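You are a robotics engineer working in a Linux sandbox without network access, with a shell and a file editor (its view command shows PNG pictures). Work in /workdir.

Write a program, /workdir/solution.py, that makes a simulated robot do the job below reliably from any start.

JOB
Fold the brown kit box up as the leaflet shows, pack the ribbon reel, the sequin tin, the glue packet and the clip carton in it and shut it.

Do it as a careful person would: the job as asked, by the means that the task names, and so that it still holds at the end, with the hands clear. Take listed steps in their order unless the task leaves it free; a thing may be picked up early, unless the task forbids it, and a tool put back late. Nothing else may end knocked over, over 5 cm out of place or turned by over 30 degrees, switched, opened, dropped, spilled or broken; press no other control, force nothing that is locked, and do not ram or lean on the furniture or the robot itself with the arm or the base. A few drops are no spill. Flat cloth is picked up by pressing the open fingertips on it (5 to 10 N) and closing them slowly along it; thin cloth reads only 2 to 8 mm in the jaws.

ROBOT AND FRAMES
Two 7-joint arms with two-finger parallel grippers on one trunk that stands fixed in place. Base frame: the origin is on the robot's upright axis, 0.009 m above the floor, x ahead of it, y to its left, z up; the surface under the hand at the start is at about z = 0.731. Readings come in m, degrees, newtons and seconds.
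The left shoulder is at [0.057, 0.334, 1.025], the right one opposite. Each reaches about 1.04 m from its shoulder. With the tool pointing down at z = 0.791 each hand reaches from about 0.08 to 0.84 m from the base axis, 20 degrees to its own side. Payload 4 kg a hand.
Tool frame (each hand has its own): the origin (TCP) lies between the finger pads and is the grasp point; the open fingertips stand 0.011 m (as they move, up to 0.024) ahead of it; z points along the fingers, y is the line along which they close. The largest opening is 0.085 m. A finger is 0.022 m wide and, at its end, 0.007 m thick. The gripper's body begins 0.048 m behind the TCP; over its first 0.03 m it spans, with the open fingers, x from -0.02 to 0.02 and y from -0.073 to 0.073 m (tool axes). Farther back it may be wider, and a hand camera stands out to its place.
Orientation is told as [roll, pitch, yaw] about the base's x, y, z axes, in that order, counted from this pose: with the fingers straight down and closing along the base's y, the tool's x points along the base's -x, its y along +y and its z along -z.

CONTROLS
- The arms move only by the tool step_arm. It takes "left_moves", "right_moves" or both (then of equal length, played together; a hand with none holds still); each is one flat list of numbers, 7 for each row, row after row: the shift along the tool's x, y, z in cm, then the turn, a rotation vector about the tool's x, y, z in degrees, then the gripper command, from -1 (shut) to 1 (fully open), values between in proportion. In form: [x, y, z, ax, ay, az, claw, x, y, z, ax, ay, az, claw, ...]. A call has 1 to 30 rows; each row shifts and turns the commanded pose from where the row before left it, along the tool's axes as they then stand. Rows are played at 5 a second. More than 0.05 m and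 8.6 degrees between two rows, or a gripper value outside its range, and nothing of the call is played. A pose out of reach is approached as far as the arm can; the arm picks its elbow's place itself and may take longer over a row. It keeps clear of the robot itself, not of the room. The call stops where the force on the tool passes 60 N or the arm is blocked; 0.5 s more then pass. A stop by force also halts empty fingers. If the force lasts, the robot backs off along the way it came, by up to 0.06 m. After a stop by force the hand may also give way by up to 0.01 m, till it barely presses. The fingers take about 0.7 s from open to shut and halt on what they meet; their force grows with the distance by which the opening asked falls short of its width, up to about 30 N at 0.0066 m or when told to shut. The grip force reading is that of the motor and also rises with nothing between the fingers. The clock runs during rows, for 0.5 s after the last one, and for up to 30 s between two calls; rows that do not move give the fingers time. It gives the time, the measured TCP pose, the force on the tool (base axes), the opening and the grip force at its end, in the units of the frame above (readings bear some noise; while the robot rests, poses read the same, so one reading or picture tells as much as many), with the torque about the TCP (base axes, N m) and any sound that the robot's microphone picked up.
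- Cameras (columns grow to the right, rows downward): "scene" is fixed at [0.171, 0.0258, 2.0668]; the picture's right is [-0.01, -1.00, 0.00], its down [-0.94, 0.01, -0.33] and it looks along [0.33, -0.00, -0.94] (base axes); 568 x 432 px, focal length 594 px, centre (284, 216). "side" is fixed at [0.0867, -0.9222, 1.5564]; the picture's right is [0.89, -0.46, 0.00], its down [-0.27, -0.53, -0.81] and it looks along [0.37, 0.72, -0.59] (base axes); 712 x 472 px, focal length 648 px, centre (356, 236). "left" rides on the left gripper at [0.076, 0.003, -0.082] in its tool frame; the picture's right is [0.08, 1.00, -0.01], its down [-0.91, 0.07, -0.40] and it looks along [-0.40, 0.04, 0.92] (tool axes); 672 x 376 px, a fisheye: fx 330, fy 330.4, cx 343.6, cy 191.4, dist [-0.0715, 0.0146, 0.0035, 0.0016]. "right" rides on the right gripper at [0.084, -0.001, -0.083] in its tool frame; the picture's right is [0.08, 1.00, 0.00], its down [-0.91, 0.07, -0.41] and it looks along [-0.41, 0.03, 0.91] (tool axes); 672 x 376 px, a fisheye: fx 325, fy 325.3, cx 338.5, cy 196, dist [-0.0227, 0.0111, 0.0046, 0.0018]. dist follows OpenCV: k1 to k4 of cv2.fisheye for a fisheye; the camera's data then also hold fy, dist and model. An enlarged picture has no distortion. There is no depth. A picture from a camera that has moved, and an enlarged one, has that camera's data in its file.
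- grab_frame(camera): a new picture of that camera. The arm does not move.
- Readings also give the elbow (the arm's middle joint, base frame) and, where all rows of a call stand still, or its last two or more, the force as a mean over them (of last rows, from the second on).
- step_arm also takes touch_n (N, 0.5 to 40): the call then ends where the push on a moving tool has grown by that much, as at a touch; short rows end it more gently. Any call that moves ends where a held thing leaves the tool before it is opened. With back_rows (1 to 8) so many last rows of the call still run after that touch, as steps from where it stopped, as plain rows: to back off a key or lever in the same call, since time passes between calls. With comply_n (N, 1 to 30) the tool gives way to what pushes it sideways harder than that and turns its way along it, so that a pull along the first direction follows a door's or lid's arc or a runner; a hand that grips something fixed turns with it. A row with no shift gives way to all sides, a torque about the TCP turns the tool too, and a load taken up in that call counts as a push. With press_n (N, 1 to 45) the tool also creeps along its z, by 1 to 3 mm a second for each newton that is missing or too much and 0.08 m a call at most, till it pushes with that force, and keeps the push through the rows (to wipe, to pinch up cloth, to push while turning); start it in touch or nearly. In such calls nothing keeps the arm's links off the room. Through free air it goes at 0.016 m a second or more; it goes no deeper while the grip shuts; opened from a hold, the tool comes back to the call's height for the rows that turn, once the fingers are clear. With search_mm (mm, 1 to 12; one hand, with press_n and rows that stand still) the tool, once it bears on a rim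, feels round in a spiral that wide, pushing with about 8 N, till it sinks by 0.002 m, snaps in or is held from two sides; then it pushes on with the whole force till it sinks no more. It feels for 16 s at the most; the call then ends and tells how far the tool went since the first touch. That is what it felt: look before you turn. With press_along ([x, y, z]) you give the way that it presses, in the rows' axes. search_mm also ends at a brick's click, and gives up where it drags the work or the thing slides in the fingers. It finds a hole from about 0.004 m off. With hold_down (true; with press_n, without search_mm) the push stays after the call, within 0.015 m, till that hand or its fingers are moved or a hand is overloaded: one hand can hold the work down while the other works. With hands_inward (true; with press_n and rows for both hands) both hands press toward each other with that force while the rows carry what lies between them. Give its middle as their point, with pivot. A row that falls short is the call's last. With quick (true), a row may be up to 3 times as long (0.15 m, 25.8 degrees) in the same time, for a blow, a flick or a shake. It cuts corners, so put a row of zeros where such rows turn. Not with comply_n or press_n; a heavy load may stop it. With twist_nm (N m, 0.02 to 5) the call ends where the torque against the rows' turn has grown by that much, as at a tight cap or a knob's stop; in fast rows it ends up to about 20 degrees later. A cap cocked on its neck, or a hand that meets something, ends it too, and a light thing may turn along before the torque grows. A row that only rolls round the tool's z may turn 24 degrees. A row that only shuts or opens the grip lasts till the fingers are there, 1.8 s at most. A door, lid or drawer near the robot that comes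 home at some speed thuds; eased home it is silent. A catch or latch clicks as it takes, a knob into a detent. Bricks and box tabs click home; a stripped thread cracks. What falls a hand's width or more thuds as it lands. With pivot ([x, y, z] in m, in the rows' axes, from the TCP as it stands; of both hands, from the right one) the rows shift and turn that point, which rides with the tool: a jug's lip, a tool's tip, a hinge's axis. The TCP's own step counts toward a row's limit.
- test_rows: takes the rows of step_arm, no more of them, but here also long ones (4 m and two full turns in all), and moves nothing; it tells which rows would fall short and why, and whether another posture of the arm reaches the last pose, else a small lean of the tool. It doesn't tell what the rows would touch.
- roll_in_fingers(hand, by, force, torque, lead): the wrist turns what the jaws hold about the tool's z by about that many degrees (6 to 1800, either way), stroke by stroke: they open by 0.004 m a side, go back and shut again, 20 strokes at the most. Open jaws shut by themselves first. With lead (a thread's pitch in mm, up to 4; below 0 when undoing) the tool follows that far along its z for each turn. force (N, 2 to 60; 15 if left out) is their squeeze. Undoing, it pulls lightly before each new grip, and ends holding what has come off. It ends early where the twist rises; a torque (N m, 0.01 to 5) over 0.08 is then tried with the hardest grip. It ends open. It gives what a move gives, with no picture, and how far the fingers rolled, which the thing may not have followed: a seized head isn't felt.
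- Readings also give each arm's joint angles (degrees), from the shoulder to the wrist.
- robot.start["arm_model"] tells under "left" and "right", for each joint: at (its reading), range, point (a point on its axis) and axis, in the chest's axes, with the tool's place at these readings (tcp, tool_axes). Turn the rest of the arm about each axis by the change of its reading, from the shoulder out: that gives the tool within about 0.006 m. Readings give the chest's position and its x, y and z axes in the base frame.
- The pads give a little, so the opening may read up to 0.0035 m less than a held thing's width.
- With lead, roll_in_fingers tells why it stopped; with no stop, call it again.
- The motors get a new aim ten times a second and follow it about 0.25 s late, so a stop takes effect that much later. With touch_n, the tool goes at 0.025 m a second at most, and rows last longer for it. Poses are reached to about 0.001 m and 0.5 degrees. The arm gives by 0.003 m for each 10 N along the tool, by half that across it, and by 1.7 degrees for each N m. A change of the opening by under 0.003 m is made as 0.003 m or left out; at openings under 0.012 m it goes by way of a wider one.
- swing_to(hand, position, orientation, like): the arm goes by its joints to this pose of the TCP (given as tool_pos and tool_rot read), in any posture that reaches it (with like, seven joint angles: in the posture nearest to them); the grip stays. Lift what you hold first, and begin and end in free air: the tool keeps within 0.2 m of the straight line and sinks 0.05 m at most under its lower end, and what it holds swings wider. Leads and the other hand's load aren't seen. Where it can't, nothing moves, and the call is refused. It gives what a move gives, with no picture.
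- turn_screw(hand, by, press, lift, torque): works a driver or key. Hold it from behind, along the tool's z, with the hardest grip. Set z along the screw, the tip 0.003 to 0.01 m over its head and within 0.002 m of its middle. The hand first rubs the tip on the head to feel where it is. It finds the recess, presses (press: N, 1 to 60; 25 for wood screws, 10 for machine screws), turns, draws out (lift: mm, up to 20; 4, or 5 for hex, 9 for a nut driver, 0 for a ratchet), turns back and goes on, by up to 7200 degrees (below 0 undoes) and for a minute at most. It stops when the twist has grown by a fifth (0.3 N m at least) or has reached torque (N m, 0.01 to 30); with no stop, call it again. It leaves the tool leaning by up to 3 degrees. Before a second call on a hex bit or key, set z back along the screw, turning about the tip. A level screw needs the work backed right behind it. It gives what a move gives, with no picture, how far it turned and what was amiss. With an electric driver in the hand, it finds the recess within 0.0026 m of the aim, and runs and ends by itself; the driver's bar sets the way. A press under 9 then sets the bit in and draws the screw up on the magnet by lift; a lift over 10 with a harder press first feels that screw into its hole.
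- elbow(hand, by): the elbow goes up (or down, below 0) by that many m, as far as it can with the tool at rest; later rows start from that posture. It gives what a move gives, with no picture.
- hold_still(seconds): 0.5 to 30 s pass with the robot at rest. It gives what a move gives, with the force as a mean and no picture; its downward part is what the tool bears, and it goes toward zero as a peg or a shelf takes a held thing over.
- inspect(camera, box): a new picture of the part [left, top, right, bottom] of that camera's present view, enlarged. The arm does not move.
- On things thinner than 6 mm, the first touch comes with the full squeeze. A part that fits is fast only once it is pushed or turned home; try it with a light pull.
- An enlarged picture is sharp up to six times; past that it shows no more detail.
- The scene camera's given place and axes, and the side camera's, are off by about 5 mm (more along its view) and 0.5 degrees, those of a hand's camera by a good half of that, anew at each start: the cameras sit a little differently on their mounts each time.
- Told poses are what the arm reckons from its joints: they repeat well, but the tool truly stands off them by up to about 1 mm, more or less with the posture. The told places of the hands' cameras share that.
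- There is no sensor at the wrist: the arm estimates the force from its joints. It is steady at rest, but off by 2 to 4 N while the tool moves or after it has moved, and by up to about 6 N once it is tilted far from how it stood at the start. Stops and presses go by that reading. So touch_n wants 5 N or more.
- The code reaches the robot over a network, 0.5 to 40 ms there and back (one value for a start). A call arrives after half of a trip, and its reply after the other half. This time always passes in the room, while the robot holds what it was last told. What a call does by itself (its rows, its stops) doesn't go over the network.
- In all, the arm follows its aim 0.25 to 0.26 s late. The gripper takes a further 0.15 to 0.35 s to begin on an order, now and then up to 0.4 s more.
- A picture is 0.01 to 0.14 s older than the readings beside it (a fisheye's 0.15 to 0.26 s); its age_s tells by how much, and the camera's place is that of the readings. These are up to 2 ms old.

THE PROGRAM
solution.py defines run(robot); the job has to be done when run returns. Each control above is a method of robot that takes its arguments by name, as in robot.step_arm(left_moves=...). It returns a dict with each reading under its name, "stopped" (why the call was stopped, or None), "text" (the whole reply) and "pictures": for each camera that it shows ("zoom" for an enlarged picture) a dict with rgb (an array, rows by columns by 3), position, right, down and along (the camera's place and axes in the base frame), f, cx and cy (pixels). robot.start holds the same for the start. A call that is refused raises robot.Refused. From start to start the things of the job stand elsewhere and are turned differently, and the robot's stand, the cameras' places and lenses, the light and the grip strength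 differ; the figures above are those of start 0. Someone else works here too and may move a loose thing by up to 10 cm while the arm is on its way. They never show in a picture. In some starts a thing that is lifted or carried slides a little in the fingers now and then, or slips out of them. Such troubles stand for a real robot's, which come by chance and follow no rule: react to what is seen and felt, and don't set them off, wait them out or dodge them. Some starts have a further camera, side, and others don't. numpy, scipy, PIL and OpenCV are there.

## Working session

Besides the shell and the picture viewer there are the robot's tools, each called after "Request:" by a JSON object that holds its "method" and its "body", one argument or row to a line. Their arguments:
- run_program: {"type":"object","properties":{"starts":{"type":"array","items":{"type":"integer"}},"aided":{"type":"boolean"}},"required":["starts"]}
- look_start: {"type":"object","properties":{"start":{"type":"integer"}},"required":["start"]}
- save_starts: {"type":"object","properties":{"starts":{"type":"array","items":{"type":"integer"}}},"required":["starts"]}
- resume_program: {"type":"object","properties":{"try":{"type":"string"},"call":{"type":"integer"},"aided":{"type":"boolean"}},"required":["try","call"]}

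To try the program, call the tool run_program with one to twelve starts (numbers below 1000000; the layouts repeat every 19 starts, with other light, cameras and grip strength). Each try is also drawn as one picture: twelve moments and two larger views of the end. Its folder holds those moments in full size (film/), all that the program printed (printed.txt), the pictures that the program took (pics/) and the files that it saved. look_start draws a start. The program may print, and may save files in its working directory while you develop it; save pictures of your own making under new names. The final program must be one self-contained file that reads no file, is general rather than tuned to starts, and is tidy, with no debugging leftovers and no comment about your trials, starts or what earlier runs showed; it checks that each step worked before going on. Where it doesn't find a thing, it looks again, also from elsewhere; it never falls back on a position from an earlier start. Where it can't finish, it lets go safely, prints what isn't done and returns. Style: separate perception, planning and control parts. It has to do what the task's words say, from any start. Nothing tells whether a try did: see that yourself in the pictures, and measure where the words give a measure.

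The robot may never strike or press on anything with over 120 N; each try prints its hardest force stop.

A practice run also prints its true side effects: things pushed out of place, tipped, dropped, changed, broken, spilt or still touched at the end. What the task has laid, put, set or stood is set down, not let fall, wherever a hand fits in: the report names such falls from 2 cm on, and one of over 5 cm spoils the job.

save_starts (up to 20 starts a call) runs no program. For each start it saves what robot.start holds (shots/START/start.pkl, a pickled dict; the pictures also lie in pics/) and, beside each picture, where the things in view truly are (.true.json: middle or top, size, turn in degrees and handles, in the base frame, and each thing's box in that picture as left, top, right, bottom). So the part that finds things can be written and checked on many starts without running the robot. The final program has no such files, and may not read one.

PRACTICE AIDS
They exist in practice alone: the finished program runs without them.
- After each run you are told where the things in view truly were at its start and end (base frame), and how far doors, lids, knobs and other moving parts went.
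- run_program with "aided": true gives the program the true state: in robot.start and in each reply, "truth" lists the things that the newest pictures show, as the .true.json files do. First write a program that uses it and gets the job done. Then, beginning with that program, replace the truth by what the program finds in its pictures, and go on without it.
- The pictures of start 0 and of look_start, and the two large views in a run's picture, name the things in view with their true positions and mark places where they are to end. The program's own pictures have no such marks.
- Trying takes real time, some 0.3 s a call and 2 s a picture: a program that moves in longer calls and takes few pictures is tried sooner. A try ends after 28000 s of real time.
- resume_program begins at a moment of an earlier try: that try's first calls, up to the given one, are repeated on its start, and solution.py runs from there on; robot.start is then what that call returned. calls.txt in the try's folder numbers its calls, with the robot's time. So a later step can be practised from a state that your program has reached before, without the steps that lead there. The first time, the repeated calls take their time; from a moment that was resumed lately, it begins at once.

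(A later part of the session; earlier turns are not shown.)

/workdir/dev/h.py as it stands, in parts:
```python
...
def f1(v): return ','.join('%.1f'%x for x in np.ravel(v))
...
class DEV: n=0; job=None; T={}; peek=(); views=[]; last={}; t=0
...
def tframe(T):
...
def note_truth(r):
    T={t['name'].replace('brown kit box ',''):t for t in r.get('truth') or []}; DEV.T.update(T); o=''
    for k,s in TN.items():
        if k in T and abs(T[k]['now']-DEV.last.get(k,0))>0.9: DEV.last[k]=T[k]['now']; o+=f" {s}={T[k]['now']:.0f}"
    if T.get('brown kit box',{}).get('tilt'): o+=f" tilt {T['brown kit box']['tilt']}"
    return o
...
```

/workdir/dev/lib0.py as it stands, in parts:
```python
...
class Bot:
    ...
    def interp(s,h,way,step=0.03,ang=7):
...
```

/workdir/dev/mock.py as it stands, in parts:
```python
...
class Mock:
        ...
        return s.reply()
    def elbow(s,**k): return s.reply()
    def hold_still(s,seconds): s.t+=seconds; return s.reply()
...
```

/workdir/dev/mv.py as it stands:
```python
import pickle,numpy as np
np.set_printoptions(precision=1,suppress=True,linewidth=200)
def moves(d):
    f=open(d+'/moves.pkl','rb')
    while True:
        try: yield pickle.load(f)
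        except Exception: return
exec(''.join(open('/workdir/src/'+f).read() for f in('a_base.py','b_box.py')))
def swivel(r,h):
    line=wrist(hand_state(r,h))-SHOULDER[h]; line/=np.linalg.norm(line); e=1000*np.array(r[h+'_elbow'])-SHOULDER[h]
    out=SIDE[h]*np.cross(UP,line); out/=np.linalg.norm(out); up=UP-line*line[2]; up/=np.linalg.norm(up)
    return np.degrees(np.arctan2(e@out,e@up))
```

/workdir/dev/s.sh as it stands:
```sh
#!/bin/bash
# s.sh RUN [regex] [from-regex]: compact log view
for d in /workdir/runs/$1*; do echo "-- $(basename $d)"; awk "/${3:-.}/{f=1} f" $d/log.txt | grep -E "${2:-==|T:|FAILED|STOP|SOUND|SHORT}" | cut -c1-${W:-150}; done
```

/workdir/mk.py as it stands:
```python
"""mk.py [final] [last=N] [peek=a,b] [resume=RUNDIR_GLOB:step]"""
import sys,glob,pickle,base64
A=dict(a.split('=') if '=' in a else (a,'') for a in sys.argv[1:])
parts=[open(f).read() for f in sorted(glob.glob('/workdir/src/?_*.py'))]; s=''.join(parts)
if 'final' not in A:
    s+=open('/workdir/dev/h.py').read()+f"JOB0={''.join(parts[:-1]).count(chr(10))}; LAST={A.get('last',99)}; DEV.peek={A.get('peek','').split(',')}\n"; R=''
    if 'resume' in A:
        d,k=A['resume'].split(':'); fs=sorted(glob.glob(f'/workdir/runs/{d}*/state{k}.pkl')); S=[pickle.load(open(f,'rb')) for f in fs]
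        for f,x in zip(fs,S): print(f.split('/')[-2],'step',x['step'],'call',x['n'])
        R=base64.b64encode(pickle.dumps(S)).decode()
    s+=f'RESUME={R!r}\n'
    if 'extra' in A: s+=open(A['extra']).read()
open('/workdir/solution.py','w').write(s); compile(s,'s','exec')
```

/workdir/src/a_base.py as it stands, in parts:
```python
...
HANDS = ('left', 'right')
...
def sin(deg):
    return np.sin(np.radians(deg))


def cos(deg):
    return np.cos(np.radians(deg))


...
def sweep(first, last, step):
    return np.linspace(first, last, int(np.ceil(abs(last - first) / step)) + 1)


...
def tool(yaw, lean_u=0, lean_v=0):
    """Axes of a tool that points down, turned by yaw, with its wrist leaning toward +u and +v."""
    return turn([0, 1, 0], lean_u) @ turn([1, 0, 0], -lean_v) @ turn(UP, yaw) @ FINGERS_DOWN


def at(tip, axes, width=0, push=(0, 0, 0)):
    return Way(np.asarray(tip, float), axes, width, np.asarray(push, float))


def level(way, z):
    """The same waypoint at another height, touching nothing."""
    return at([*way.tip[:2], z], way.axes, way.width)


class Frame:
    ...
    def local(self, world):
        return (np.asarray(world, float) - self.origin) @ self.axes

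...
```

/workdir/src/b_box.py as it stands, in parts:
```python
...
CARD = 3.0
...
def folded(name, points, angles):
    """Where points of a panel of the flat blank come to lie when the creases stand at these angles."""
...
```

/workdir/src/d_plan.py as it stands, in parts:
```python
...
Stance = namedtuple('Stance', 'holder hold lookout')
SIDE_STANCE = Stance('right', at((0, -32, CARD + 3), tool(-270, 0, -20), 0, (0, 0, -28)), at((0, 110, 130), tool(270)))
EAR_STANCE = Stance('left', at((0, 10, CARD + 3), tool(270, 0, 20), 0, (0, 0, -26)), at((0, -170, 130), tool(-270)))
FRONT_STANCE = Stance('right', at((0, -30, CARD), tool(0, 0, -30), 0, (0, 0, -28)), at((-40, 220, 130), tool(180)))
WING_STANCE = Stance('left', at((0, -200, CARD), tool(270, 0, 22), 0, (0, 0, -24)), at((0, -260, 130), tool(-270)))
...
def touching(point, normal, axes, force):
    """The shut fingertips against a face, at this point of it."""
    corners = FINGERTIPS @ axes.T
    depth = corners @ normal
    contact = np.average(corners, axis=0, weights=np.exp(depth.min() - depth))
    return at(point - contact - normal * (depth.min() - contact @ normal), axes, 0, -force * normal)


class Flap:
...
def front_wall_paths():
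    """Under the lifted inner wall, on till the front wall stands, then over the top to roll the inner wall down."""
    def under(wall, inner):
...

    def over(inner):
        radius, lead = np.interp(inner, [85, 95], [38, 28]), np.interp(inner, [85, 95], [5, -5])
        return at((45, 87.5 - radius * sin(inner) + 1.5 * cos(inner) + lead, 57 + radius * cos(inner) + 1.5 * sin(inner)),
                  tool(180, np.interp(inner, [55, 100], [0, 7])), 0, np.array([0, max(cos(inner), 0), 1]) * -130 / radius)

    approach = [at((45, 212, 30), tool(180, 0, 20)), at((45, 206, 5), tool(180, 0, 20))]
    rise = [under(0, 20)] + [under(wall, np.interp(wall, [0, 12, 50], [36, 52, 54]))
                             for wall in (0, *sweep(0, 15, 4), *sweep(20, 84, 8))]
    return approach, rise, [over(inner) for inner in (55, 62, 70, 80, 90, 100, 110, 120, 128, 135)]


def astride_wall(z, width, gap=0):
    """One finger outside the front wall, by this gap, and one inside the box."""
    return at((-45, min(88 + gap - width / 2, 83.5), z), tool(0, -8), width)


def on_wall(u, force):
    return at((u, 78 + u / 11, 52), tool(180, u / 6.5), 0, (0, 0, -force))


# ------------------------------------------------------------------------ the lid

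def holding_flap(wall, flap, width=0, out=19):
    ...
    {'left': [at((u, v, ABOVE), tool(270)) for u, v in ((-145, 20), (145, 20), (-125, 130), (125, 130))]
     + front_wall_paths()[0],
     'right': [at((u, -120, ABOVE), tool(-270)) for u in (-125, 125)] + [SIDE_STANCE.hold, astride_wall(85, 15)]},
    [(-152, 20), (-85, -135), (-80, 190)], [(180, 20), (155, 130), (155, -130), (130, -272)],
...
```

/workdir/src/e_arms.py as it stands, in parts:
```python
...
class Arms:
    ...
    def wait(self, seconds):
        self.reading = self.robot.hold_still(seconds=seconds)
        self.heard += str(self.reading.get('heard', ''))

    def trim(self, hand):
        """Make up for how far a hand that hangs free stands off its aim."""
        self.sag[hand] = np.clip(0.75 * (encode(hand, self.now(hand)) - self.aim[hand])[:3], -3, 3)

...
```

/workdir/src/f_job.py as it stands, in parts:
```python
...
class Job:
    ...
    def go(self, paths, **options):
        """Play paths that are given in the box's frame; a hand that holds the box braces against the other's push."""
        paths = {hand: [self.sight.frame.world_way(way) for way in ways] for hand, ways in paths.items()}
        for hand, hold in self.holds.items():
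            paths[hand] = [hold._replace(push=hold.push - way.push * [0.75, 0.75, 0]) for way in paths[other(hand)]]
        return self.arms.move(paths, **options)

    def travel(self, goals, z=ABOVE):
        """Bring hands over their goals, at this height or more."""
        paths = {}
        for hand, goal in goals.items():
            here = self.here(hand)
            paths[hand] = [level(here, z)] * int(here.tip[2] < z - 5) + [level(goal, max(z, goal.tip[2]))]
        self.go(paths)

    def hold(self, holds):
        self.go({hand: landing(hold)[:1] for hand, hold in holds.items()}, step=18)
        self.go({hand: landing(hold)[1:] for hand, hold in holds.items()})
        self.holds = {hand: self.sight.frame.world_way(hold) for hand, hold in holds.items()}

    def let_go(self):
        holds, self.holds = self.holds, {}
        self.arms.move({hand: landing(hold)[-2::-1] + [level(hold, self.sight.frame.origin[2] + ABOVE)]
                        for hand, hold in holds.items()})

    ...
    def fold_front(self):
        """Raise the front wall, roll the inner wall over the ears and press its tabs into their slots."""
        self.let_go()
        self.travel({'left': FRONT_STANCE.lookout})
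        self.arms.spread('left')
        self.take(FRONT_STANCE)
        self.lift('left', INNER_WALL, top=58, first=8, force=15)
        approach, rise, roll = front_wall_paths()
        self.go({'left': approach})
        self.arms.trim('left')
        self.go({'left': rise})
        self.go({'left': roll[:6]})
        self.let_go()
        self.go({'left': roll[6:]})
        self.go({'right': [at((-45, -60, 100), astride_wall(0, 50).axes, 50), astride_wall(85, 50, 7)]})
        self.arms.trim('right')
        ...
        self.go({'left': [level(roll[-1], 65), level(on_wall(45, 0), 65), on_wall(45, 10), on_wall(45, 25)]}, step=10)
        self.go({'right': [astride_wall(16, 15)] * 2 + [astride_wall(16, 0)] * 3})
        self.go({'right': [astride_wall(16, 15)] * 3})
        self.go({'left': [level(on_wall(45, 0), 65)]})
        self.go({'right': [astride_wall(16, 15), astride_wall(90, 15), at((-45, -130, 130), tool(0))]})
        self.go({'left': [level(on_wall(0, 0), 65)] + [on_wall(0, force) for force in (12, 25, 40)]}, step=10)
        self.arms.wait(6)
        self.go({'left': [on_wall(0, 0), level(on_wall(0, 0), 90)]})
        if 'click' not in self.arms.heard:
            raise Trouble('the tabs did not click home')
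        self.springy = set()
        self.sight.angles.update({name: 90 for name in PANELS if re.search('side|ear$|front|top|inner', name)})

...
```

```bash
cd /workdir && W=210 dev/s.sh 049 'fold_front:2(0[6-9]|[12])|FAILED' '== 3' | sed 's/(row .: the arm/(/' ; python3 - <<'E'
import sys; sys.path.insert(0,'dev')
from mv import *
for s in (2,5,13,7):
    M=list(moves(f'runs/049_start{s}'))
    for n,aim,r in M:
        if r['right_width']>0.04 and n>50: print(s,n,np.array([swivel(r,h) for h in HANDS]),np.round(r['left_joint angles']),np.round(r['right_joint angles'])); break
E
```

```text
-- 049_start13
#137 fold_front:206 |l 46,72,80 T: A=87 B=7 C=38 FE+=89 FE-=89
#139 fold_front:207 |l 45.2,53.5,59.1 f=5,-1,-13 T: A=92 B=9 C=77 FE+=97 FE-=96
#142 fold_front:209 |l 45.6,54.0,53.9 f=11,3,-32 T: C=88 S+=80 S-=80
#144 fold_front:210 |l 46.5,58.5,42.9 f=3,3,-12 |r -45,69,86 w=50.3 g=0 T: A=91 B=14 C=109 S+=83 S-=83 FE+=91 FE-=91
#146 fold_front:212 |r -44.3,67.4,25.5 w=50.3 g=0 T: C=112
#148 fold_front:213 |l 45.6,61.9,35.6 |r -44.6,81.1,25.6 w=40.3 g=34 T: B=10 C=122 K=-1 S+=84 S-=84 FE+=90 FE-=90 tilt 1
#150 fold_front:215 |l 45.6,77.1,49.4 f=1,6,-18 |r -44.8,82.7,23.7 f=-1,-6,2 w=17.8 g=13 T: B=37 C=124 S+=87 S-=87 tilt 1
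#152 fold_front:216 |l 45.3,76.1,47.6 f=-1,8,-15 |r -44.5,87.0,19.7 f=1,-5,-6 w=9.2 g=28 T: B=58 C=121 tilt 1
#154 fold_front:217 |r -45.0,84.7,18.8 f=-0,-6,-2 w=13.7 g=5 T: C=115 tilt 1
#156 fold_front:218 |l 45.5,83.2,65.2 |r -45.0,81.8,17.8 w=12.9 g=2 T: B=57 C=119 K=-0
#158 fold_front:219 |r -45,-129,129 w=9.2 g=37 T: C=122 K=-3 tilt 17
#160 fold_front:220 |l -4.8,79.4,28.8 T: B=58 tilt 17
#162 fold_front:221 T: S+=88 S-=88 tilt 17
#164 fold_front:222 |l 1,78,90 T: tilt 17
FAILED Trouble('the tabs did not click home') 
-- 049_start2
#141 fold_front:206 |l 45,71,78 T: A=89 B=7 C=38 S+=80 S-=80 FE+=89 FE-=89
#143 fold_front:207 |l 43.8,54.0,55.7 f=3,-2,-12 T: A=92 B=14 C=80 FE+=99 FE-=99
#146 fold_front:209 |l 43.8,55.8,51.5 f=13,4,-34 T: B=8 C=95 S+=81 S-=82 FE+=96 FE-=96
#148 fold_front:210 |l 45.6,59.5,40.3 f=0,2,-11 |r -46,29,91 w=49.9 g=0 SHORT right: row 7 ( would meet the other arm; short by 0.042 m and 0.0 degrees) T: A=91 B=16 C=113 S+=84 S-=84 FE+=91 FE-=9
FAILED Trouble('a pose was out of reach') 
-- 049_start5
#139 fold_front:206 |l 44,72,80 T: A=88 B=7 C=38 S-=80 FE+=89 FE-=89
#141 fold_front:207 |l 43.1,54.1,58.3 f=3,-0,-13 T: A=92 B=12 C=77 FE+=98 FE-=100
#144 fold_front:209 |l 46.3,56.0,53.9 f=7,2,-28 T: B=10 C=88 S+=80 FE+=97 FE-=98
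#146 fold_front:210 |l 46.0,59.4,42.7 f=-2,2,-11 |r -46,32,88 w=50.3 g=0 SHORT right: row 7 ( would meet the other arm; short by 0.038 m and 0.0 degrees) T: A=91 B=15 C=109 S+=83 S-=83 FE+=91 FE-=
FAILED Trouble('a pose was out of reach') 
-- 049_start7
#131 fold_front:206 |l 45,72,80 T: A=89 B=8 C=36 S-=81 FE+=90 FE-=90
#133 fold_front:207 |l 45.2,53.4,56.3 f=2,0,-9 T: A=91 B=13 C=80 S+=79 FE+=95 FE-=97
#136 fold_front:209 |l 46.3,57.1,45.2 f=4,2,-16 T: A=90 C=104 S+=82 S-=82 FE+=91 FE-=91
#138 fold_front:210 |l 46.2,58.5,41.9 f=2,1,-10 |r -44,69,86 w=49.9 g=0 T: B=16 C=110 S+=83 S-=83
#140 fold_front:212 |r -46.4,68.8,25.1 w=49.9 g=0 T: C=113
#142 fold_front:213 |l 45.2,61.7,36.4 |r -46.0,81.1,23.6 w=23.2 g=24 T: A=90 B=34 C=118 S+=86 S-=86 FE+=90 FE-=90
#144 fold_front:215 |l 46.2,87.9,50.2 f=0,-7,-20 |r -46.1,80.6,24.8 w=18.0 g=1 T: A=90 B=44 C=121 S+=88 S-=88
#146 fold_front:216 |l 46.2,89.1,49.9 |r -46.1,80.1,18.2 w=16.1 g=2 STOP in row 1 (right hand): the held thing left the tool; the c T: B=45
#148 fold_front:216 |r -45.5,83.1,15.6 w=9.3 g=32 T: B=57 C=122
#150 fold_front:217 |l 46.4,88.0,50.5 |r -46.2,80.6,15.4 w=16.1 g=2 T: B=49 C=120
#152 fold_front:218 |l 45.1,81.3,64.4 T:
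#154 fold_front:219 |r -46,-129,130 w=9.3 g=34 T: B=55 C=123 K=-2 tilt 25
#156 fold_front:220 |l -5.4,77.1,30.8 T: B=57 tilt 25
#158 fold_front:221 T: C=122 tilt 25
#160 fold_front:222 |l 0,77,90 T: tilt 25
FAILED Trouble('the tabs did not click home') 
2 150 [29.6 24.2] [ -2.  43. -41.  77.  27.  76. -14.] [ 46.  56. -26.  58.  31.  72.  81.]
5 148 [35.9 27.9] [  6.  56. -42.  55.  32.  85. -18.] [ 35.  56. -32.  63.  37.  68.  90.]
13 145 [29.9  2. ] [ 23.  55. -35.  74.  28.  66. -38.] [ 51.  34.  -1. 100.  12.  45.  98.]
7 139 [27.5 28.5] [ -3.  50. -35.  86.  29.  59. -30.] [ 47.  59. -30.  54.  35.  72.  97.]
```

```bash
cd /workdir && python3 - <<'E'
p='src/d_plan.py'; s=open(p).read()
a=s.index('    def over(inner):'); b=s.index('# ------------------------------------------------------------------------ the lid')
s=s[:a]+'''    def over(inner):
        return at((45, 92.5 - 38 * sin(inner) + 1.5 * cos(inner), 57 + 38 * cos(inner) + 1.5 * sin(inner)),
                  tool(180), 0, (0, -3.5 * cos(inner), -3.5))

    approach = [at((45, 212, 30), tool(180, 0, 20)), at((45, 206, 5), tool(180, 0, 20))]
    rise = [under(0, 20)] + [under(wall, np.interp(wall, [0, 12, 50], [36, 52, 54]))
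                             for wall in (0, *sweep(0, 15, 4), *sweep(20, 84, 8))]
    return approach, rise + [over(inner) for inner in (55, 62, 70, 80)]


def on_inner_wall(slope, force=8, radius=35):
    """The fingertips on the inner wall while it is rolled down over the ears, this far below level."""
    top = np.interp(slope, [45, 90], [12, 65])
    point = folded('inner wall', (45, 141 + radius, 0), {'front wall': 90, 'wall top': top, 'inner wall': 90 + slope - top})
    return touching(point, np.array([0, -sin(slope), cos(slope)]), tool(180, 0, np.interp(slope, [30, 80], [0, -22])), force)


def on_wall(force):
    return at((0, 83, 51), tool(270), 0, (0, 0, -force))


'''+s[b:]
s=s.replace("at((0, -30, CARD), tool(0, 0, -30), 0, (0, 0, -28))","at((-20, -35, CARD), tool(0, 0, -30), 0, (0, 0, -28))")
s=s.replace("[SIDE_STANCE.hold, astride_wall(85, 15)]","[SIDE_STANCE.hold, FRONT_STANCE.hold]").replace("+ front_wall_paths()[0],","+ front_wall_paths()[0] + [on_inner_wall(90)],")
open(p,'w').write(s)
p='src/f_job.py'; s=open(p).read()
a=s.index("        approach, rise, roll = front"); b=s.index("        if 'click' not in")
s=s[:a]+'''        approach, rise = front_wall_paths()
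        self.go({'left': approach})
        self.arms.trim('left')
        self.go({'left': rise})
        self.arms.heard = ''
        for first in (0, 15, 30, 45, 60, 75):
            self.go({'left': [on_inner_wall(slope) for slope in sweep(first, first + 15, 2)]})
        self.go({'left': [on_inner_wall(90, 15)]})
        self.go({'left': [on_inner_wall(90, 15, radius) for radius in (38, 41, 44)]})
        self.go({'left': [on_inner_wall(90, 0), on_inner_wall(80, 0), level(on_inner_wall(60, 0), 90)]})
        self.travel({'left': on_wall(0)})
        self.go({'left': [level(on_wall(0), 62)] + [on_wall(force) for force in (0, 15, 30)]}, step=10)
        self.arms.wait(6)
        self.go({'left': [on_wall(0), level(on_wall(0), 90)]})
'''+s[b:]
open(p,'w').write(s)
E
sed -i 's/    def elbow(s,\*\*k): return s.reply()/    def swing_to(s,**k): return s.reply()/' dev/mock.py; python3 dev/mock.py 5 13; python3 mk.py last=3 peek=fold_front resume=049:3
```

```text
start 5
The box is folded, packed and shut.
  calls 274 time 447 pictures 43
start 13
  fold_ear:174 fold_ears:194 reach 279..473
The box is folded, packed and shut.
  calls 276 time 457 pictures 43
049_start13 step 3 call 118
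049_start2 step 3 call 122
049_start5 step 3 call 120
049_start7 step 3 call 112
```

Request:
{"method": "resume_program", "body": {
  "try": "049_start5",
  "call": 120,
  "aided": true
}}

```text
start 5: the program ran to its end; ended at 292 s after 49 calls; force stops 0; side effects: none; picture: runs/050_start5/film.png
truly, at the start (base frame, m): brown kit box middle [0.566, 0.078, 0.733], turned 157.0 degrees; ribbon reel middle [0.589, 0.318, 0.74], turned -81.0 degrees; brown kit box inside top [0.565, 0.077, 0.734], turned 157.0 degrees; sequin tin middle [0.649, 0.34, 0.742], turned -97.0 degrees; glue packet middle [0.446, -0.397, 0.74], turned -134.0 degrees; clip carton middle [0.59, -0.331, 0.74], turned -83.0 degrees; brown kit box right front ear middle [0.513, 0.223, 0.733], turned to -0.0 degrees (shut 90.0, open 0.0); brown kit box right side middle [0.469, 0.12, 0.733], turned to 0.0 degrees (shut 90.0, open 0.0); brown kit box left lid wing middle [0.568, -0.161, 0.733], turned to 0.0 degrees (shut 90.0, open 0.0); brown kit box front wall middle [0.609, 0.18, 0.733], turned to -0.0 degrees (shut 90.0, open 0.0); brown kit box lid middle [0.481, -0.121, 0.733], turned to 0.0 degrees (shut 90.0, open 0.0); brown kit box wall top middle [0.62, 0.205, 0.733], turned to -0.0 degrees (shut 90.0, open 0.0); brown kit box inner wall middle [0.631, 0.23, 0.733], turned to 0.0 degrees (shut 90.0, open 0.0); brown kit box lid flap middle [0.442, -0.214, 0.733], turned to 0.0 degrees (shut 90.0, open 0.0); brown kit box back wall middle [0.523, -0.024, 0.733], turned to -0.0 degrees (shut 90.0, open 0.0); brown kit box left back ear middle [0.62, -0.065, 0.733], turned to 0.0 degrees (shut 90.0, open 0.0)
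truly, at the end (base frame, m): brown kit box middle [0.538, 0.07, 0.733], turned 158.0 degrees; ribbon reel middle [0.589, 0.318, 0.74], turned -81.0 degrees; brown kit box inside top [0.538, 0.068, 0.734], turned 158.0 degrees; sequin tin middle [0.649, 0.34, 0.742], turned -97.0 degrees; glue packet middle [0.446, -0.397, 0.74], turned -134.0 degrees; clip carton middle [0.59, -0.331, 0.74], turned -83.0 degrees; brown kit box inner wall middle [0.576, 0.162, 0.788], turned to 72.2 degrees (shut 90.0, open 0.0); brown kit box wall top middle [0.583, 0.18, 0.772], turned to 27.5 degrees (shut 90.0, open 0.0); brown kit box right back ear middle [0.45, 0.007, 0.759], turned to 71.8 degrees (shut 90.0, open 0.0); brown kit box right front ear middle [0.52, 0.171, 0.76], turned to 81.7 degrees (shut 90.0, open 0.0); brown kit box front wall middle [0.577, 0.165, 0.751], turned to 48.6 degrees (shut 90.0, open 0.0); brown kit box left front ear middle [0.623, 0.129, 0.76], turned to 82.6 degrees (shut 90.0, open 0.0); brown kit box right side middle [0.461, 0.101, 0.757], turned to 83.7 degrees (shut 90.0, open 0.0); brown kit box left back ear middle [0.559, -0.035, 0.76], turned to 76.7 degrees (shut 90.0, open 0.0); brown kit box back wall middle [0.497, -0.033, 0.733], turned to -0.0 degrees (shut 90.0, open 0.0); brown kit box left side middle [0.617, 0.038, 0.757], turned to 82.6 degrees (shut 90.0, open 0.0)
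truly, parts that move: brown kit box right front ear turns from 90 (shut) to 0 (open) degrees: -0 at the start, -12.8 to 154 on the way, 81.7 at the end; brown kit box right side turns from 90 (shut) to 0 (open) degrees: 0 at the start, 0 to 140.7 on the way, 83.7 at the end; brown kit box left lid wing turns from 90 (shut) to 0 (open) degrees: 0 at the start, 0 to 0.1 on the way, 0 at the end; brown kit box front wall turns from 90 (shut) to 0 (open) degrees: -0 at the start, -0.1 to 92.7 on the way, 48.6 at the end; brown kit box lid turns from 90 (shut) to 0 (open) degrees: 0 at the start, -0.1 to 0 on the way, -0 at the end; brown kit box wall top turns from 90 (shut) to 0 (open) degrees: -0 at the start, -0.1 to 57.5 on the way, 27.5 at the end; brown kit box inner wall turns from 90 (shut) to 0 (open) degrees: 0 at the start, 0 to 124.5 on the way, 72.2 at the end; brown kit box lid flap turns from 90 (shut) to 0 (open) degrees: 0 at the start, 0 to 0 on the way, 0 at the end
Stopped: the tabs did not click home. Not done: fold the front wall.
```

```bash
cd /workdir && W=210 dev/s.sh 050 'fold_front|FAILED' '== 3'
```

```text
-- 050_start5
#122 fold_front:199 |l -40,220,131 T: FE-=79 BE+=77 BE-=77
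#137 fold_front:204 |l 45.7,205.7,5.6 T: C=22 BE-=75
#139 fold_front:206 |l 44.5,53.2,65.2 T: A=92 B=15 C=60 S-=80 FE+=98 FE-=100
#141 fold_front:209 |l 44.6,51.4,55.5 f=4,-5,-18 T: C=75 S+=79 FE+=102 FE-=104
#143 fold_front:209 |l 44.9,51.4,53.2 f=6,-2,-28 T: B=17 C=79 S+=80 S-=81
#145 fold_front:209 |l 44.7,53.0,49.6 f=10,0,-37 T: B=15 C=88 S+=82 S-=83 FE+=100 FE-=102
#147 fold_front:209 |l 44.5,55.3,23.0 f=1,4,-9 T: A=90 B=25 C=121 S+=86 S-=86 FE+=90 FE-=90 BE-=73
#149 fold_front:209 |l 44.7,60.5,15.1 f=-2,7,-7 T: B=34 C=124 S+=87
#151 fold_front:209 |l 44.9,67.4,10.3 f=2,9,-5 T: B=49 S-=87
#153 fold_front:210 |l 45.0,69.9,9.2 f=-1,13,-1 T: A=91 B=55 C=124 S+=88
#155 fold_front:211 |l 45.3,70.6,4.4 f=1,11,-8 T: B=58 C=122
#157 fold_front:212 |l 45,55,91 |r -19.4,-35.1,3.9 f=-2,1,-32 T: A=52 B=27 C=72 S+=83 FE+=83 FE-=85
#159 fold_front:213 |l -1,83,81 T:
#161 fold_front:214 |l -0.1,76.3,53.9 f=2,5,-32 T: A=53 B=28 C=91 S+=87 FE+=92 FE-=91
#163 fold_front:215 |l -0.2,75.9,51.4 f=1,6,-28 T: C=94 S+=90 S-=90 FE-=92 BE-=72
#165 fold_front:216 |l -1,84,91 T: A=49 B=28 C=72 S+=83 S-=84 FE+=83 FE-=82
FAILED Trouble('the tabs did not click home') 
```

```bash
cd /workdir
python3 - <<'E'
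p='src/d_plan.py'; s=open(p).read()
a=s.index('def on_inner_wall'); b=s.index('# ------------------------------------------------------------------------ the lid')
s=s[:a]+'''def on_inner_wall(hand, slope, force=7, gap=0):
    """The fingertips on the inner wall while it is rolled down over the ears, this far below level."""
    top = np.interp(slope, [40, 90], [15, 60])
    angles = {'front wall': 90, 'wall top': top, 'inner wall': 90 + slope - top}
    place, axes = ((45, 177), tool(180)) if hand == 'left' else ((-40, 172), tool(0, 0, -30))
    return touching(folded('inner wall', (*place, -gap), angles), np.array([0, -sin(slope), cos(slope)]), axes, force)


def on_wall(force):
    return at((40, 84, 54), tool(270, 0, 10), 0, (0, 0, -force))


'''+s[b:]
s=s.replace(" + [on_inner_wall(90)],",",").replace("[SIDE_STANCE.hold, FRONT_STANCE.hold]","[SIDE_STANCE.hold, on_inner_wall('right', 35)]")
open(p,'w').write(s)
p='src/f_job.py'; s=open(p).read()
a=s.index("        for first in (0, 15, 30"); b=s.index("        if 'click' not in")
s=s[:a]+'''        self.go({'left': [on_inner_wall('left', slope) for slope in sweep(0, 36, 1.3)]})
        self.arms.wait(3)
        self.let_go()
        self.go({'right': [on_inner_wall('right', 33, 0, 30)]})
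        self.go({'right': [on_inner_wall('right', 33, 0, 6), on_inner_wall('right', 38)]}, step=6)
        self.travel({'left': on_wall(0)})
        self.hold({'left': on_wall(16)})
        self.go({'right': [on_inner_wall('right', slope) for slope in sweep(40, 88, 3)]})
        self.holds = {}
        self.go({'left': [on_wall(force) for force in (25, 35, 45)]})
        self.go({'right': [on_inner_wall('right', slope) for slope in (84, 80, 84, 88, 92)]})
        self.go({'right': [on_inner_wall('right', 90, 0), on_inner_wall('right', 60, 0, 30)]})
        self.arms.wait(6)
        self.go({'left': [on_wall(20), on_wall(0), level(on_wall(0), 90)]})
'''+s[b:]
open(p,'w').write(s)
E
python3 dev/mock.py 5 13; python3 mk.py last=3 peek=fold_front,hold resume=049:3
```

```text
start 5
  fold_front:213 6.0 link2 link2 13 reach 604..610
  hold:35 fold_front:214 -2.5 link2 link2 0 reach 607..607
  hold:36 fold_front:214 -0.3 link2 link2 0 reach 606..606
  fold_front:215 -3.0 link2 link2 1 reach 520..606
  fold_front:217 -3.0 link2 link2 0 reach 606..606
  fold_front:218 -3.0 link2 link2 0 reach 529..533
  fold_front:219 -3.0 link2 link2 0 reach 501..532
  slide_box:127 fold_wings:228 -15.1 link2 link2 2 reach 452..619
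The box is folded, packed and shut.
  calls 274 time 451 pictures 43
start 13
  hold:35 take:51 fold_front:201 reach 267..276
  hold:36 take:51 fold_front:201 reach 266..266
  lift:140 fold_front:202 reach 266..503
  lift:141 fold_front:202 reach 266..498
  lift:144 fold_front:202 reach 266..489
  lift:144 fold_front:202 reach 266..497
  lift:144 fold_front:202 reach 266..499
  fold_front:204 reach 266..543
  fold_front:206 reach 266..570
  fold_front:208 reach 266..569
  let_go:41 fold_front:210 reach 266..281
  fold_front:213 6.0 link2 link2 13 reach 547..574
  hold:35 fold_front:214 -2.5 link2 link2 0 reach 543..543
  hold:36 fold_front:214 -0.3 link2 link2 0 reach 541..541
  fold_front:215 -3.0 link2 link2 1 reach 328..541
  fold_front:217 -3.0 link2 link2 0 reach 541..541
  fold_front:218 -3.0 link2 link2 0 reach 335..339
  fold_front:219 -3.0 link2 link2 0 reach 311..338
  slide_box:127 fold_wings:228 -15.3 link2 link2 2 reach 320..557
The box is folded, packed and shut.
  calls 276 time 461 pictures 43
049_start13 step 3 call 118
049_start2 step 3 call 122
049_start5 step 3 call 120
049_start7 step 3 call 112
```

Request:
{"method": "resume_program", "body": {
  "try": "049_start5",
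  "call": 120,
  "aided": true
}}

```text
start 5: the program ran to its end; ended at 298 s after 51 calls; force stops 0; side effects: none; picture: runs/051_start5/film.png
truly, at the start (base frame, m): brown kit box middle [0.566, 0.078, 0.733], turned 157.0 degrees; ribbon reel middle [0.589, 0.318, 0.74], turned -81.0 degrees; brown kit box inside top [0.565, 0.077, 0.734], turned 157.0 degrees; sequin tin middle [0.649, 0.34, 0.742], turned -97.0 degrees; glue packet middle [0.446, -0.397, 0.74], turned -134.0 degrees; clip carton middle [0.59, -0.331, 0.74], turned -83.0 degrees; brown kit box right front ear middle [0.513, 0.223, 0.733], turned to -0.0 degrees (shut 90.0, open 0.0); brown kit box right side middle [0.469, 0.12, 0.733], turned to 0.0 degrees (shut 90.0, open 0.0); brown kit box left lid wing middle [0.568, -0.161, 0.733], turned to 0.0 degrees (shut 90.0, open 0.0); brown kit box front wall middle [0.609, 0.18, 0.733], turned to -0.0 degrees (shut 90.0, open 0.0); brown kit box lid middle [0.481, -0.121, 0.733], turned to 0.0 degrees (shut 90.0, open 0.0); brown kit box wall top middle [0.62, 0.205, 0.733], turned to -0.0 degrees (shut 90.0, open 0.0); brown kit box inner wall middle [0.631, 0.23, 0.733], turned to 0.0 degrees (shut 90.0, open 0.0); brown kit box lid flap middle [0.442, -0.214, 0.733], turned to 0.0 degrees (shut 90.0, open 0.0); brown kit box back wall middle [0.523, -0.024, 0.733], turned to -0.0 degrees (shut 90.0, open 0.0); brown kit box left back ear middle [0.62, -0.065, 0.733], turned to 0.0 degrees (shut 90.0, open 0.0)
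truly, at the end (base frame, m): brown kit box middle [0.532, 0.077, 0.733], turned 154.0 degrees; ribbon reel middle [0.589, 0.318, 0.74], turned -81.0 degrees; brown kit box inside top [0.532, 0.075, 0.734], turned 154.0 degrees; sequin tin middle [0.649, 0.34, 0.742], turned -97.0 degrees; glue packet middle [0.446, -0.397, 0.74], turned -134.0 degrees; clip carton middle [0.59, -0.331, 0.74], turned -83.0 degrees; brown kit box inner wall middle [0.573, 0.159, 0.783], turned to 64.6 degrees (shut 90.0, open 0.0); brown kit box wall top middle [0.584, 0.18, 0.774], turned to 48.9 degrees (shut 90.0, open 0.0); brown kit box left front ear middle [0.62, 0.13, 0.759], turned to 83.2 degrees (shut 90.0, open 0.0); brown kit box right side middle [0.457, 0.114, 0.757], turned to 84.6 degrees (shut 90.0, open 0.0); brown kit box right front ear middle [0.522, 0.179, 0.759], turned to 83.2 degrees (shut 90.0, open 0.0); brown kit box front wall middle [0.578, 0.168, 0.752], turned to 52.2 degrees (shut 90.0, open 0.0); brown kit box left side middle [0.607, 0.039, 0.757], turned to 84.6 degrees (shut 90.0, open 0.0); brown kit box right back ear middle [0.44, 0.021, 0.759], turned to 73.2 degrees (shut 90.0, open 0.0); brown kit box left back ear middle [0.544, -0.029, 0.759], turned to 76.6 degrees (shut 90.0, open 0.0); brown kit box back wall middle [0.483, -0.022, 0.733], turned to -0.1 degrees (shut 90.0, open 0.0)
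truly, parts that move: brown kit box right front ear turns from 90 (shut) to 0 (open) degrees: -0 at the start, -0 to 97.7 on the way, 83.2 at the end; brown kit box right side turns from 90 (shut) to 0 (open) degrees: 0 at the start, 0 to 89 on the way, 84.6 at the end; brown kit box left lid wing turns from 90 (shut) to 0 (open) degrees: 0 at the start, 0 to 0 on the way, 0 at the end; brown kit box front wall turns from 90 (shut) to 0 (open) degrees: -0 at the start, -0.1 to 91.7 on the way, 52.2 at the end; brown kit box lid turns from 90 (shut) to 0 (open) degrees: 0 at the start, 0 to 0 on the way, -0 at the end; brown kit box wall top turns from 90 (shut) to 0 (open) degrees: -0 at the start, -0.1 to 86 on the way, 48.9 at the end; brown kit box inner wall turns from 90 (shut) to 0 (open) degrees: 0 at the start, 0 to 118.8 on the way, 64.6 at the end; brown kit box lid flap turns from 90 (shut) to 0 (open) degrees: 0 at the start, 0 to 0 on the way, 0 at the end
Stopped: the tabs did not click home. Not done: fold the front wall.
```

```bash
cd /workdir && W=210 dev/s.sh 051 '.' 'fold_front:206'
```

```text
-- 051_start5
#141 fold_front:206 |l 44.5,52.8,66.2 T: A=92 B=14 C=60 S-=80 FE+=97 FE-=98
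#143 fold_front:208 |l 45.6,50.9,46.5 f=4,-3,-22 T: B=12 C=98 S+=82 S-=83 FE+=95 FE-=96
#145 fold_front:209 |l 44.3,48.7,33.6 T: A=90 B=14 C=115 S+=84 FE+=90 FE-=90 BE-=74
#147 let_go:41 |r -20,-36,79
#148 fold_front:211 |r -40.6,39.8,63.3 T: B=12 C=117 S-=84
#150 fold_front:212 |r -41.7,56.9,33.8 f=1,-1,-5 T: C=118
#152 fold_front:213 |l 39,84,81 T:
#154 hold:35 |l 40.2,83.6,63.3 T:
#156 hold:36 |l 40.2,83.7,56.9 f=0,1,-17 T:
#158 fold_front:215 |l 41.1,82.0,56.0 f=-1,-3,-15 |r -40.9,73.3,15.7 f=0,6,-9 T: B=44 C=115 S+=87 S-=87
#160 fold_front:217 |l 41.0,81.6,52.4 f=-2,2,-37 |r -42.5,73.7,10.1 T: A=88 B=82 C=82 K=-2 S+=89 S-=89 tilt 2
#162 fold_front:218 |r -41.4,74.6,11.2 T: B=85 C=79 tilt 2
#164 fold_front:219 |r -39.9,35.8,38.4 T: C=65 tilt 2
#166 fold_front:220 T: tilt 2
#168 fold_front:221 |l 39,84,91 T: A=52 B=49 K=-0 S+=85 S-=85 FE+=83 FE-=83
FAILED Trouble('the tabs did not click home') 
#170 withdraw:356 |l 39,84,151
#171 withdraw:356 |r -40,37,148
== end t=298
```

```bash
cd /workdir && python3 - <<'E'
p='src/d_plan.py'; s=open(p).read()
a=s.index('def on_inner_wall'); b=s.index('# ------------------------------------------------------------------------ the lid')
s=s[:a]+'''def on_inner_wall(hand, slope, force=7, gap=0):
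    """The fingertips on the inner wall while it is rolled down over the ears, this far below level."""
    top = np.interp(slope, [40, 90], [15, 60])
    angles = {'front wall': 90, 'wall top': top, 'inner wall': 90 + slope - top}
    turned = np.interp(slope, [-15, -5], [0, 1])
    place, axes = ((45, 174), tool(180 + 90 * turned, 0, 26 * turned)) if hand == 'left' else (
        (-15, 172), tool(-270, 0, np.interp(slope, [40, 80], [-30, -24])))
    return touching(folded('inner wall', (*place, -gap), angles), np.array([0, -sin(slope), cos(slope)]), axes, force)


def on_wall(force):
    return at((5, 83, 54), tool(270, 0, 20), 0, (0, 0, -force))


'''+s[b:]
s=s.replace("for inner in (55, 62, 70, 80)]","for inner in (55, 62, 70)]")
s=s.replace("Stance('right', at((-20, -35, CARD), tool(0, 0, -30), 0, (0, 0, -28)),","Stance('right', SIDE_STANCE.hold,")
open(p,'w').write(s)
p='src/f_job.py'; s=open(p).read()
a=s.index("        self.go({'left': [on_inner_wall('left'"); b=s.index("        if 'click' not in")
s=s[:a]+'''        self.go({'left': [on_inner_wall('left', slope) for slope in sweep(-15, -5, 1)]})
        self.go({'left': [on_inner_wall('left', slope) for slope in sweep(-5, 33, 1.3)]})
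        self.arms.wait(4)
        self.let_go()
        self.go({'right': [on_inner_wall('right', 30, 0, 30)]})
        self.go({'right': [on_inner_wall('right', 30, 0, 6), on_inner_wall('right', 33)]}, step=6)
        self.go({'left': [on_inner_wall('left', 30, 0, 6)]}, step=4)
        self.travel({'left': on_wall(0)})
        self.hold({'left': on_wall(16)})
        self.go({'right': [on_inner_wall('right', slope) for slope in sweep(36, 90, 3)] + [on_inner_wall('right', 90, 12)]})
        self.holds = {}
        self.go({'left': [on_wall(force) for force in (25, 35, 42, 42, 42)], 'right': [on_inner_wall('right', 90, force) for force in (12, 11, 10, 8, 6)]})
        self.go({'right': [on_inner_wall('right', 90, 0), on_inner_wall('right', 60, 0, 30)]})
        self.arms.wait(6)
        self.go({'left': [on_wall(20), on_wall(0), level(on_wall(0), 90)]})
'''+s[b:]
open(p,'w').write(s)
E
python3 dev/mock.py 5 13; python3 mk.py last=3 peek=fold_front,hold resume=049:3 >/dev/null
python3 - <<'E'
p='/workdir/dev/h.py'; s=open(p).read()
s=s.replace("""    if T.get('brown kit box',{}).get('tilt'):""","""    t=tframe(T)
    if t is not None and DEV.job:
        F=DEV.job.sight.frame; d=np.r_[F.local([*t[:2],0])[:2],t[2]-F.yaw]
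        if np.abs((t-DEV.last.get('box',t))*[1,1,2]).max()>1.5: o+=f' box {f1(d)}'; DEV.last['box']=t
        DEV.last.setdefault('box',t)
    if T.get('brown kit box',{}).get('tilt'):""")
open(p,'w').write(s)
E
python3 mk.py last=3 peek=fold_front,hold resume=049:3 >/dev/null
```

```text
start 5
  fold_front:213 -2.4 link1 link1 4 reach 524..530
  fold_front:214 -0.2 link1 link1 0 reach 617..617
  fold_front:215 1.9 finger link2 0 reach 586..620
  fold_front:217 1.7 finger link1 18 reach 527..582
  fold_front:219 1.7 finger link1 0 reach 571..582
  fold_front:220 1.7 finger link1 0 reach 524..571
  slide_box:127 fold_wings:229 5.5 finger finger 1 reach 440..594
The box is folded, packed and shut.
  calls 274 time 442 pictures 43
start 13
  fold_front:213 -2.4 link1 link1 4 reach 337..342
  fold_front:214 -0.2 link1 link1 0 reach 535..535
  fold_front:215 1.9 finger link2 0 reach 503..540
  fold_front:217 1.7 finger link1 18 reach 337..498
  fold_front:219 1.7 finger link1 0 reach 378..498
  fold_front:220 1.7 finger link1 0 reach 335..378
  slide_box:127 fold_wings:229 5.5 finger finger 1 reach 327..531
The box is folded, packed and shut.
  calls 276 time 452 pictures 43
```

Request:
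{"method": "resume_program", "body": {
  "try": "049_start5",
  "call": 120,
  "aided": true
}}

```text
start 5: the program ran to its end; ended at 297 s after 54 calls; force stops 0; side effects: none; picture: runs/052_start5/film.png
truly, at the start (base frame, m): brown kit box middle [0.566, 0.078, 0.733], turned 157.0 degrees; ribbon reel middle [0.589, 0.318, 0.74], turned -81.0 degrees; brown kit box inside top [0.565, 0.077, 0.734], turned 157.0 degrees; sequin tin middle [0.649, 0.34, 0.742], turned -97.0 degrees; glue packet middle [0.446, -0.397, 0.74], turned -134.0 degrees; clip carton middle [0.59, -0.331, 0.74], turned -83.0 degrees; brown kit box right front ear middle [0.513, 0.223, 0.733], turned to -0.0 degrees (shut 90.0, open 0.0); brown kit box right side middle [0.469, 0.12, 0.733], turned to 0.0 degrees (shut 90.0, open 0.0); brown kit box left lid wing middle [0.568, -0.161, 0.733], turned to 0.0 degrees (shut 90.0, open 0.0); brown kit box front wall middle [0.609, 0.18, 0.733], turned to -0.0 degrees (shut 90.0, open 0.0); brown kit box lid middle [0.481, -0.121, 0.733], turned to 0.0 degrees (shut 90.0, open 0.0); brown kit box wall top middle [0.62, 0.205, 0.733], turned to -0.0 degrees (shut 90.0, open 0.0); brown kit box inner wall middle [0.631, 0.23, 0.733], turned to 0.0 degrees (shut 90.0, open 0.0); brown kit box lid flap middle [0.442, -0.214, 0.733], turned to 0.0 degrees (shut 90.0, open 0.0); brown kit box back wall middle [0.523, -0.024, 0.733], turned to -0.0 degrees (shut 90.0, open 0.0); brown kit box left back ear middle [0.62, -0.065, 0.733], turned to 0.0 degrees (shut 90.0, open 0.0)
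truly, at the end (base frame, m): brown kit box middle [0.539, 0.075, 0.733], turned 156.0 degrees; ribbon reel middle [0.589, 0.318, 0.74], turned -81.0 degrees; brown kit box inside top [0.538, 0.073, 0.734], turned 156.0 degrees; sequin tin middle [0.649, 0.34, 0.742], turned -97.0 degrees; glue packet middle [0.446, -0.397, 0.74], turned -134.0 degrees; clip carton middle [0.59, -0.331, 0.74], turned -83.0 degrees; brown kit box wall top middle [0.573, 0.151, 0.782], turned to 74.5 degrees (shut 90.0, open 0.0); brown kit box inner wall middle [0.572, 0.147, 0.759], turned to 104.3 degrees (shut 90.0, open 0.0); brown kit box front wall middle [0.574, 0.154, 0.757], turned to 89.6 degrees (shut 90.0, open 0.0); brown kit box left front ear middle [0.621, 0.129, 0.757], turned to 89.6 degrees (shut 90.0, open 0.0); brown kit box right front ear middle [0.525, 0.172, 0.757], turned to 89.6 degrees (shut 90.0, open 0.0); brown kit box right side middle [0.464, 0.108, 0.757], turned to 88.5 degrees (shut 90.0, open 0.0); brown kit box left side middle [0.614, 0.041, 0.757], turned to 88.5 degrees (shut 90.0, open 0.0); brown kit box right back ear middle [0.452, 0.016, 0.757], turned to 77.0 degrees (shut 90.0, open 0.0); brown kit box left back ear middle [0.554, -0.03, 0.757], turned to 76.7 degrees (shut 90.0, open 0.0); brown kit box back wall middle [0.494, -0.026, 0.733], turned to -0.1 degrees (shut 90.0, open 0.0)
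truly, parts that move: brown kit box right front ear turns from 90 (shut) to 0 (open) degrees: -0 at the start, -0 to 104.9 on the way, 89.6 at the end; brown kit box right side turns from 90 (shut) to 0 (open) degrees: 0 at the start, 0 to 88.6 on the way, 88.5 at the end; brown kit box left lid wing turns from 90 (shut) to 0 (open) degrees: 0 at the start, 0 to 0 on the way, 0 at the end; brown kit box front wall turns from 90 (shut) to 0 (open) degrees: -0 at the start, -0.1 to 92.8 on the way, 89.6 at the end; brown kit box lid turns from 90 (shut) to 0 (open) degrees: 0 at the start, 0 to 0 on the way, -0 at the end; brown kit box wall top turns from 90 (shut) to 0 (open) degrees: -0 at the start, -0.1 to 76.4 on the way, 74.5 at the end; brown kit box inner wall turns from 90 (shut) to 0 (open) degrees: 0 at the start, 0 to 119.7 on the way, 104.3 at the end; brown kit box lid flap turns from 90 (shut) to 0 (open) degrees: 0 at the start, 0 to 0 on the way, 0 at the end
Stopped: the tabs did not click home. Not done: fold the front wall.
```

```bash
cd /workdir && W=210 dev/s.sh 052 '.' 'fold_front:204'
```

```text
-- 052_start5
#138 fold_front:204 |l 45.2,206.1,5.2 T: C=22
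#140 fold_front:206 |l 44,55,71 T: A=93 B=13 C=51 S-=79 FE+=102 FE-=104
#142 fold_front:208 |l 45.3,41.1,63.9 T: C=73
#144 fold_front:209 |l 45.1,42.0,57.4 f=4,6,-24 |r 0.2,-31.8,6.5 f=-1,-5,-29 T: B=11 C=87 S+=81 S-=81 FE-=103
#146 fold_front:209 T: C=89 FE+=102
#148 fold_front:210 |l 44.3,47.6,42.0 T: A=90 C=117 S+=84 S-=84 FE+=90 FE-=90
#150 let_go:41 |r -0,-33,79
#151 fold_front:212 |r -14.6,41.4,65.8 T: C=118
#153 fold_front:213 |r -15.8,53.3,34.3 T: C=119
#155 fold_front:214 |l 44.7,43.0,50.3 T: B=9
#157 fold_front:215 |l 5,83,81 T:
#159 hold:35 |l 5.3,82.9,63.6 T:
#161 hold:36 |l 4.8,83.1,57.8 f=2,1,-19 T:
#163 fold_front:217 |l 5.7,80.6,55.0 f=-3,-4,-13 |r -18.2,74.1,16.2 T: A=90 B=64 C=115 S+=88 S-=88 box -2.1,4.3,-2.6
#165 fold_front:219 |l 6.0,82.1,54.5 f=-1,3,-36 |r -16.5,72.8,18.4 T: A=90 B=74 C=104 K=-1 tilt 1
#167 fold_front:220 |r -15.7,30.9,38.2 T: B=76 C=103 tilt 1
#169 fold_front:221 T: tilt 1
#171 fold_front:222 |l 4,83,91 T: K=-0
FAILED Trouble('the tabs did not click home') 
#173 withdraw:357 |l 4,83,151
#174 withdraw:357 |r -14,31,149
== end t=297
```

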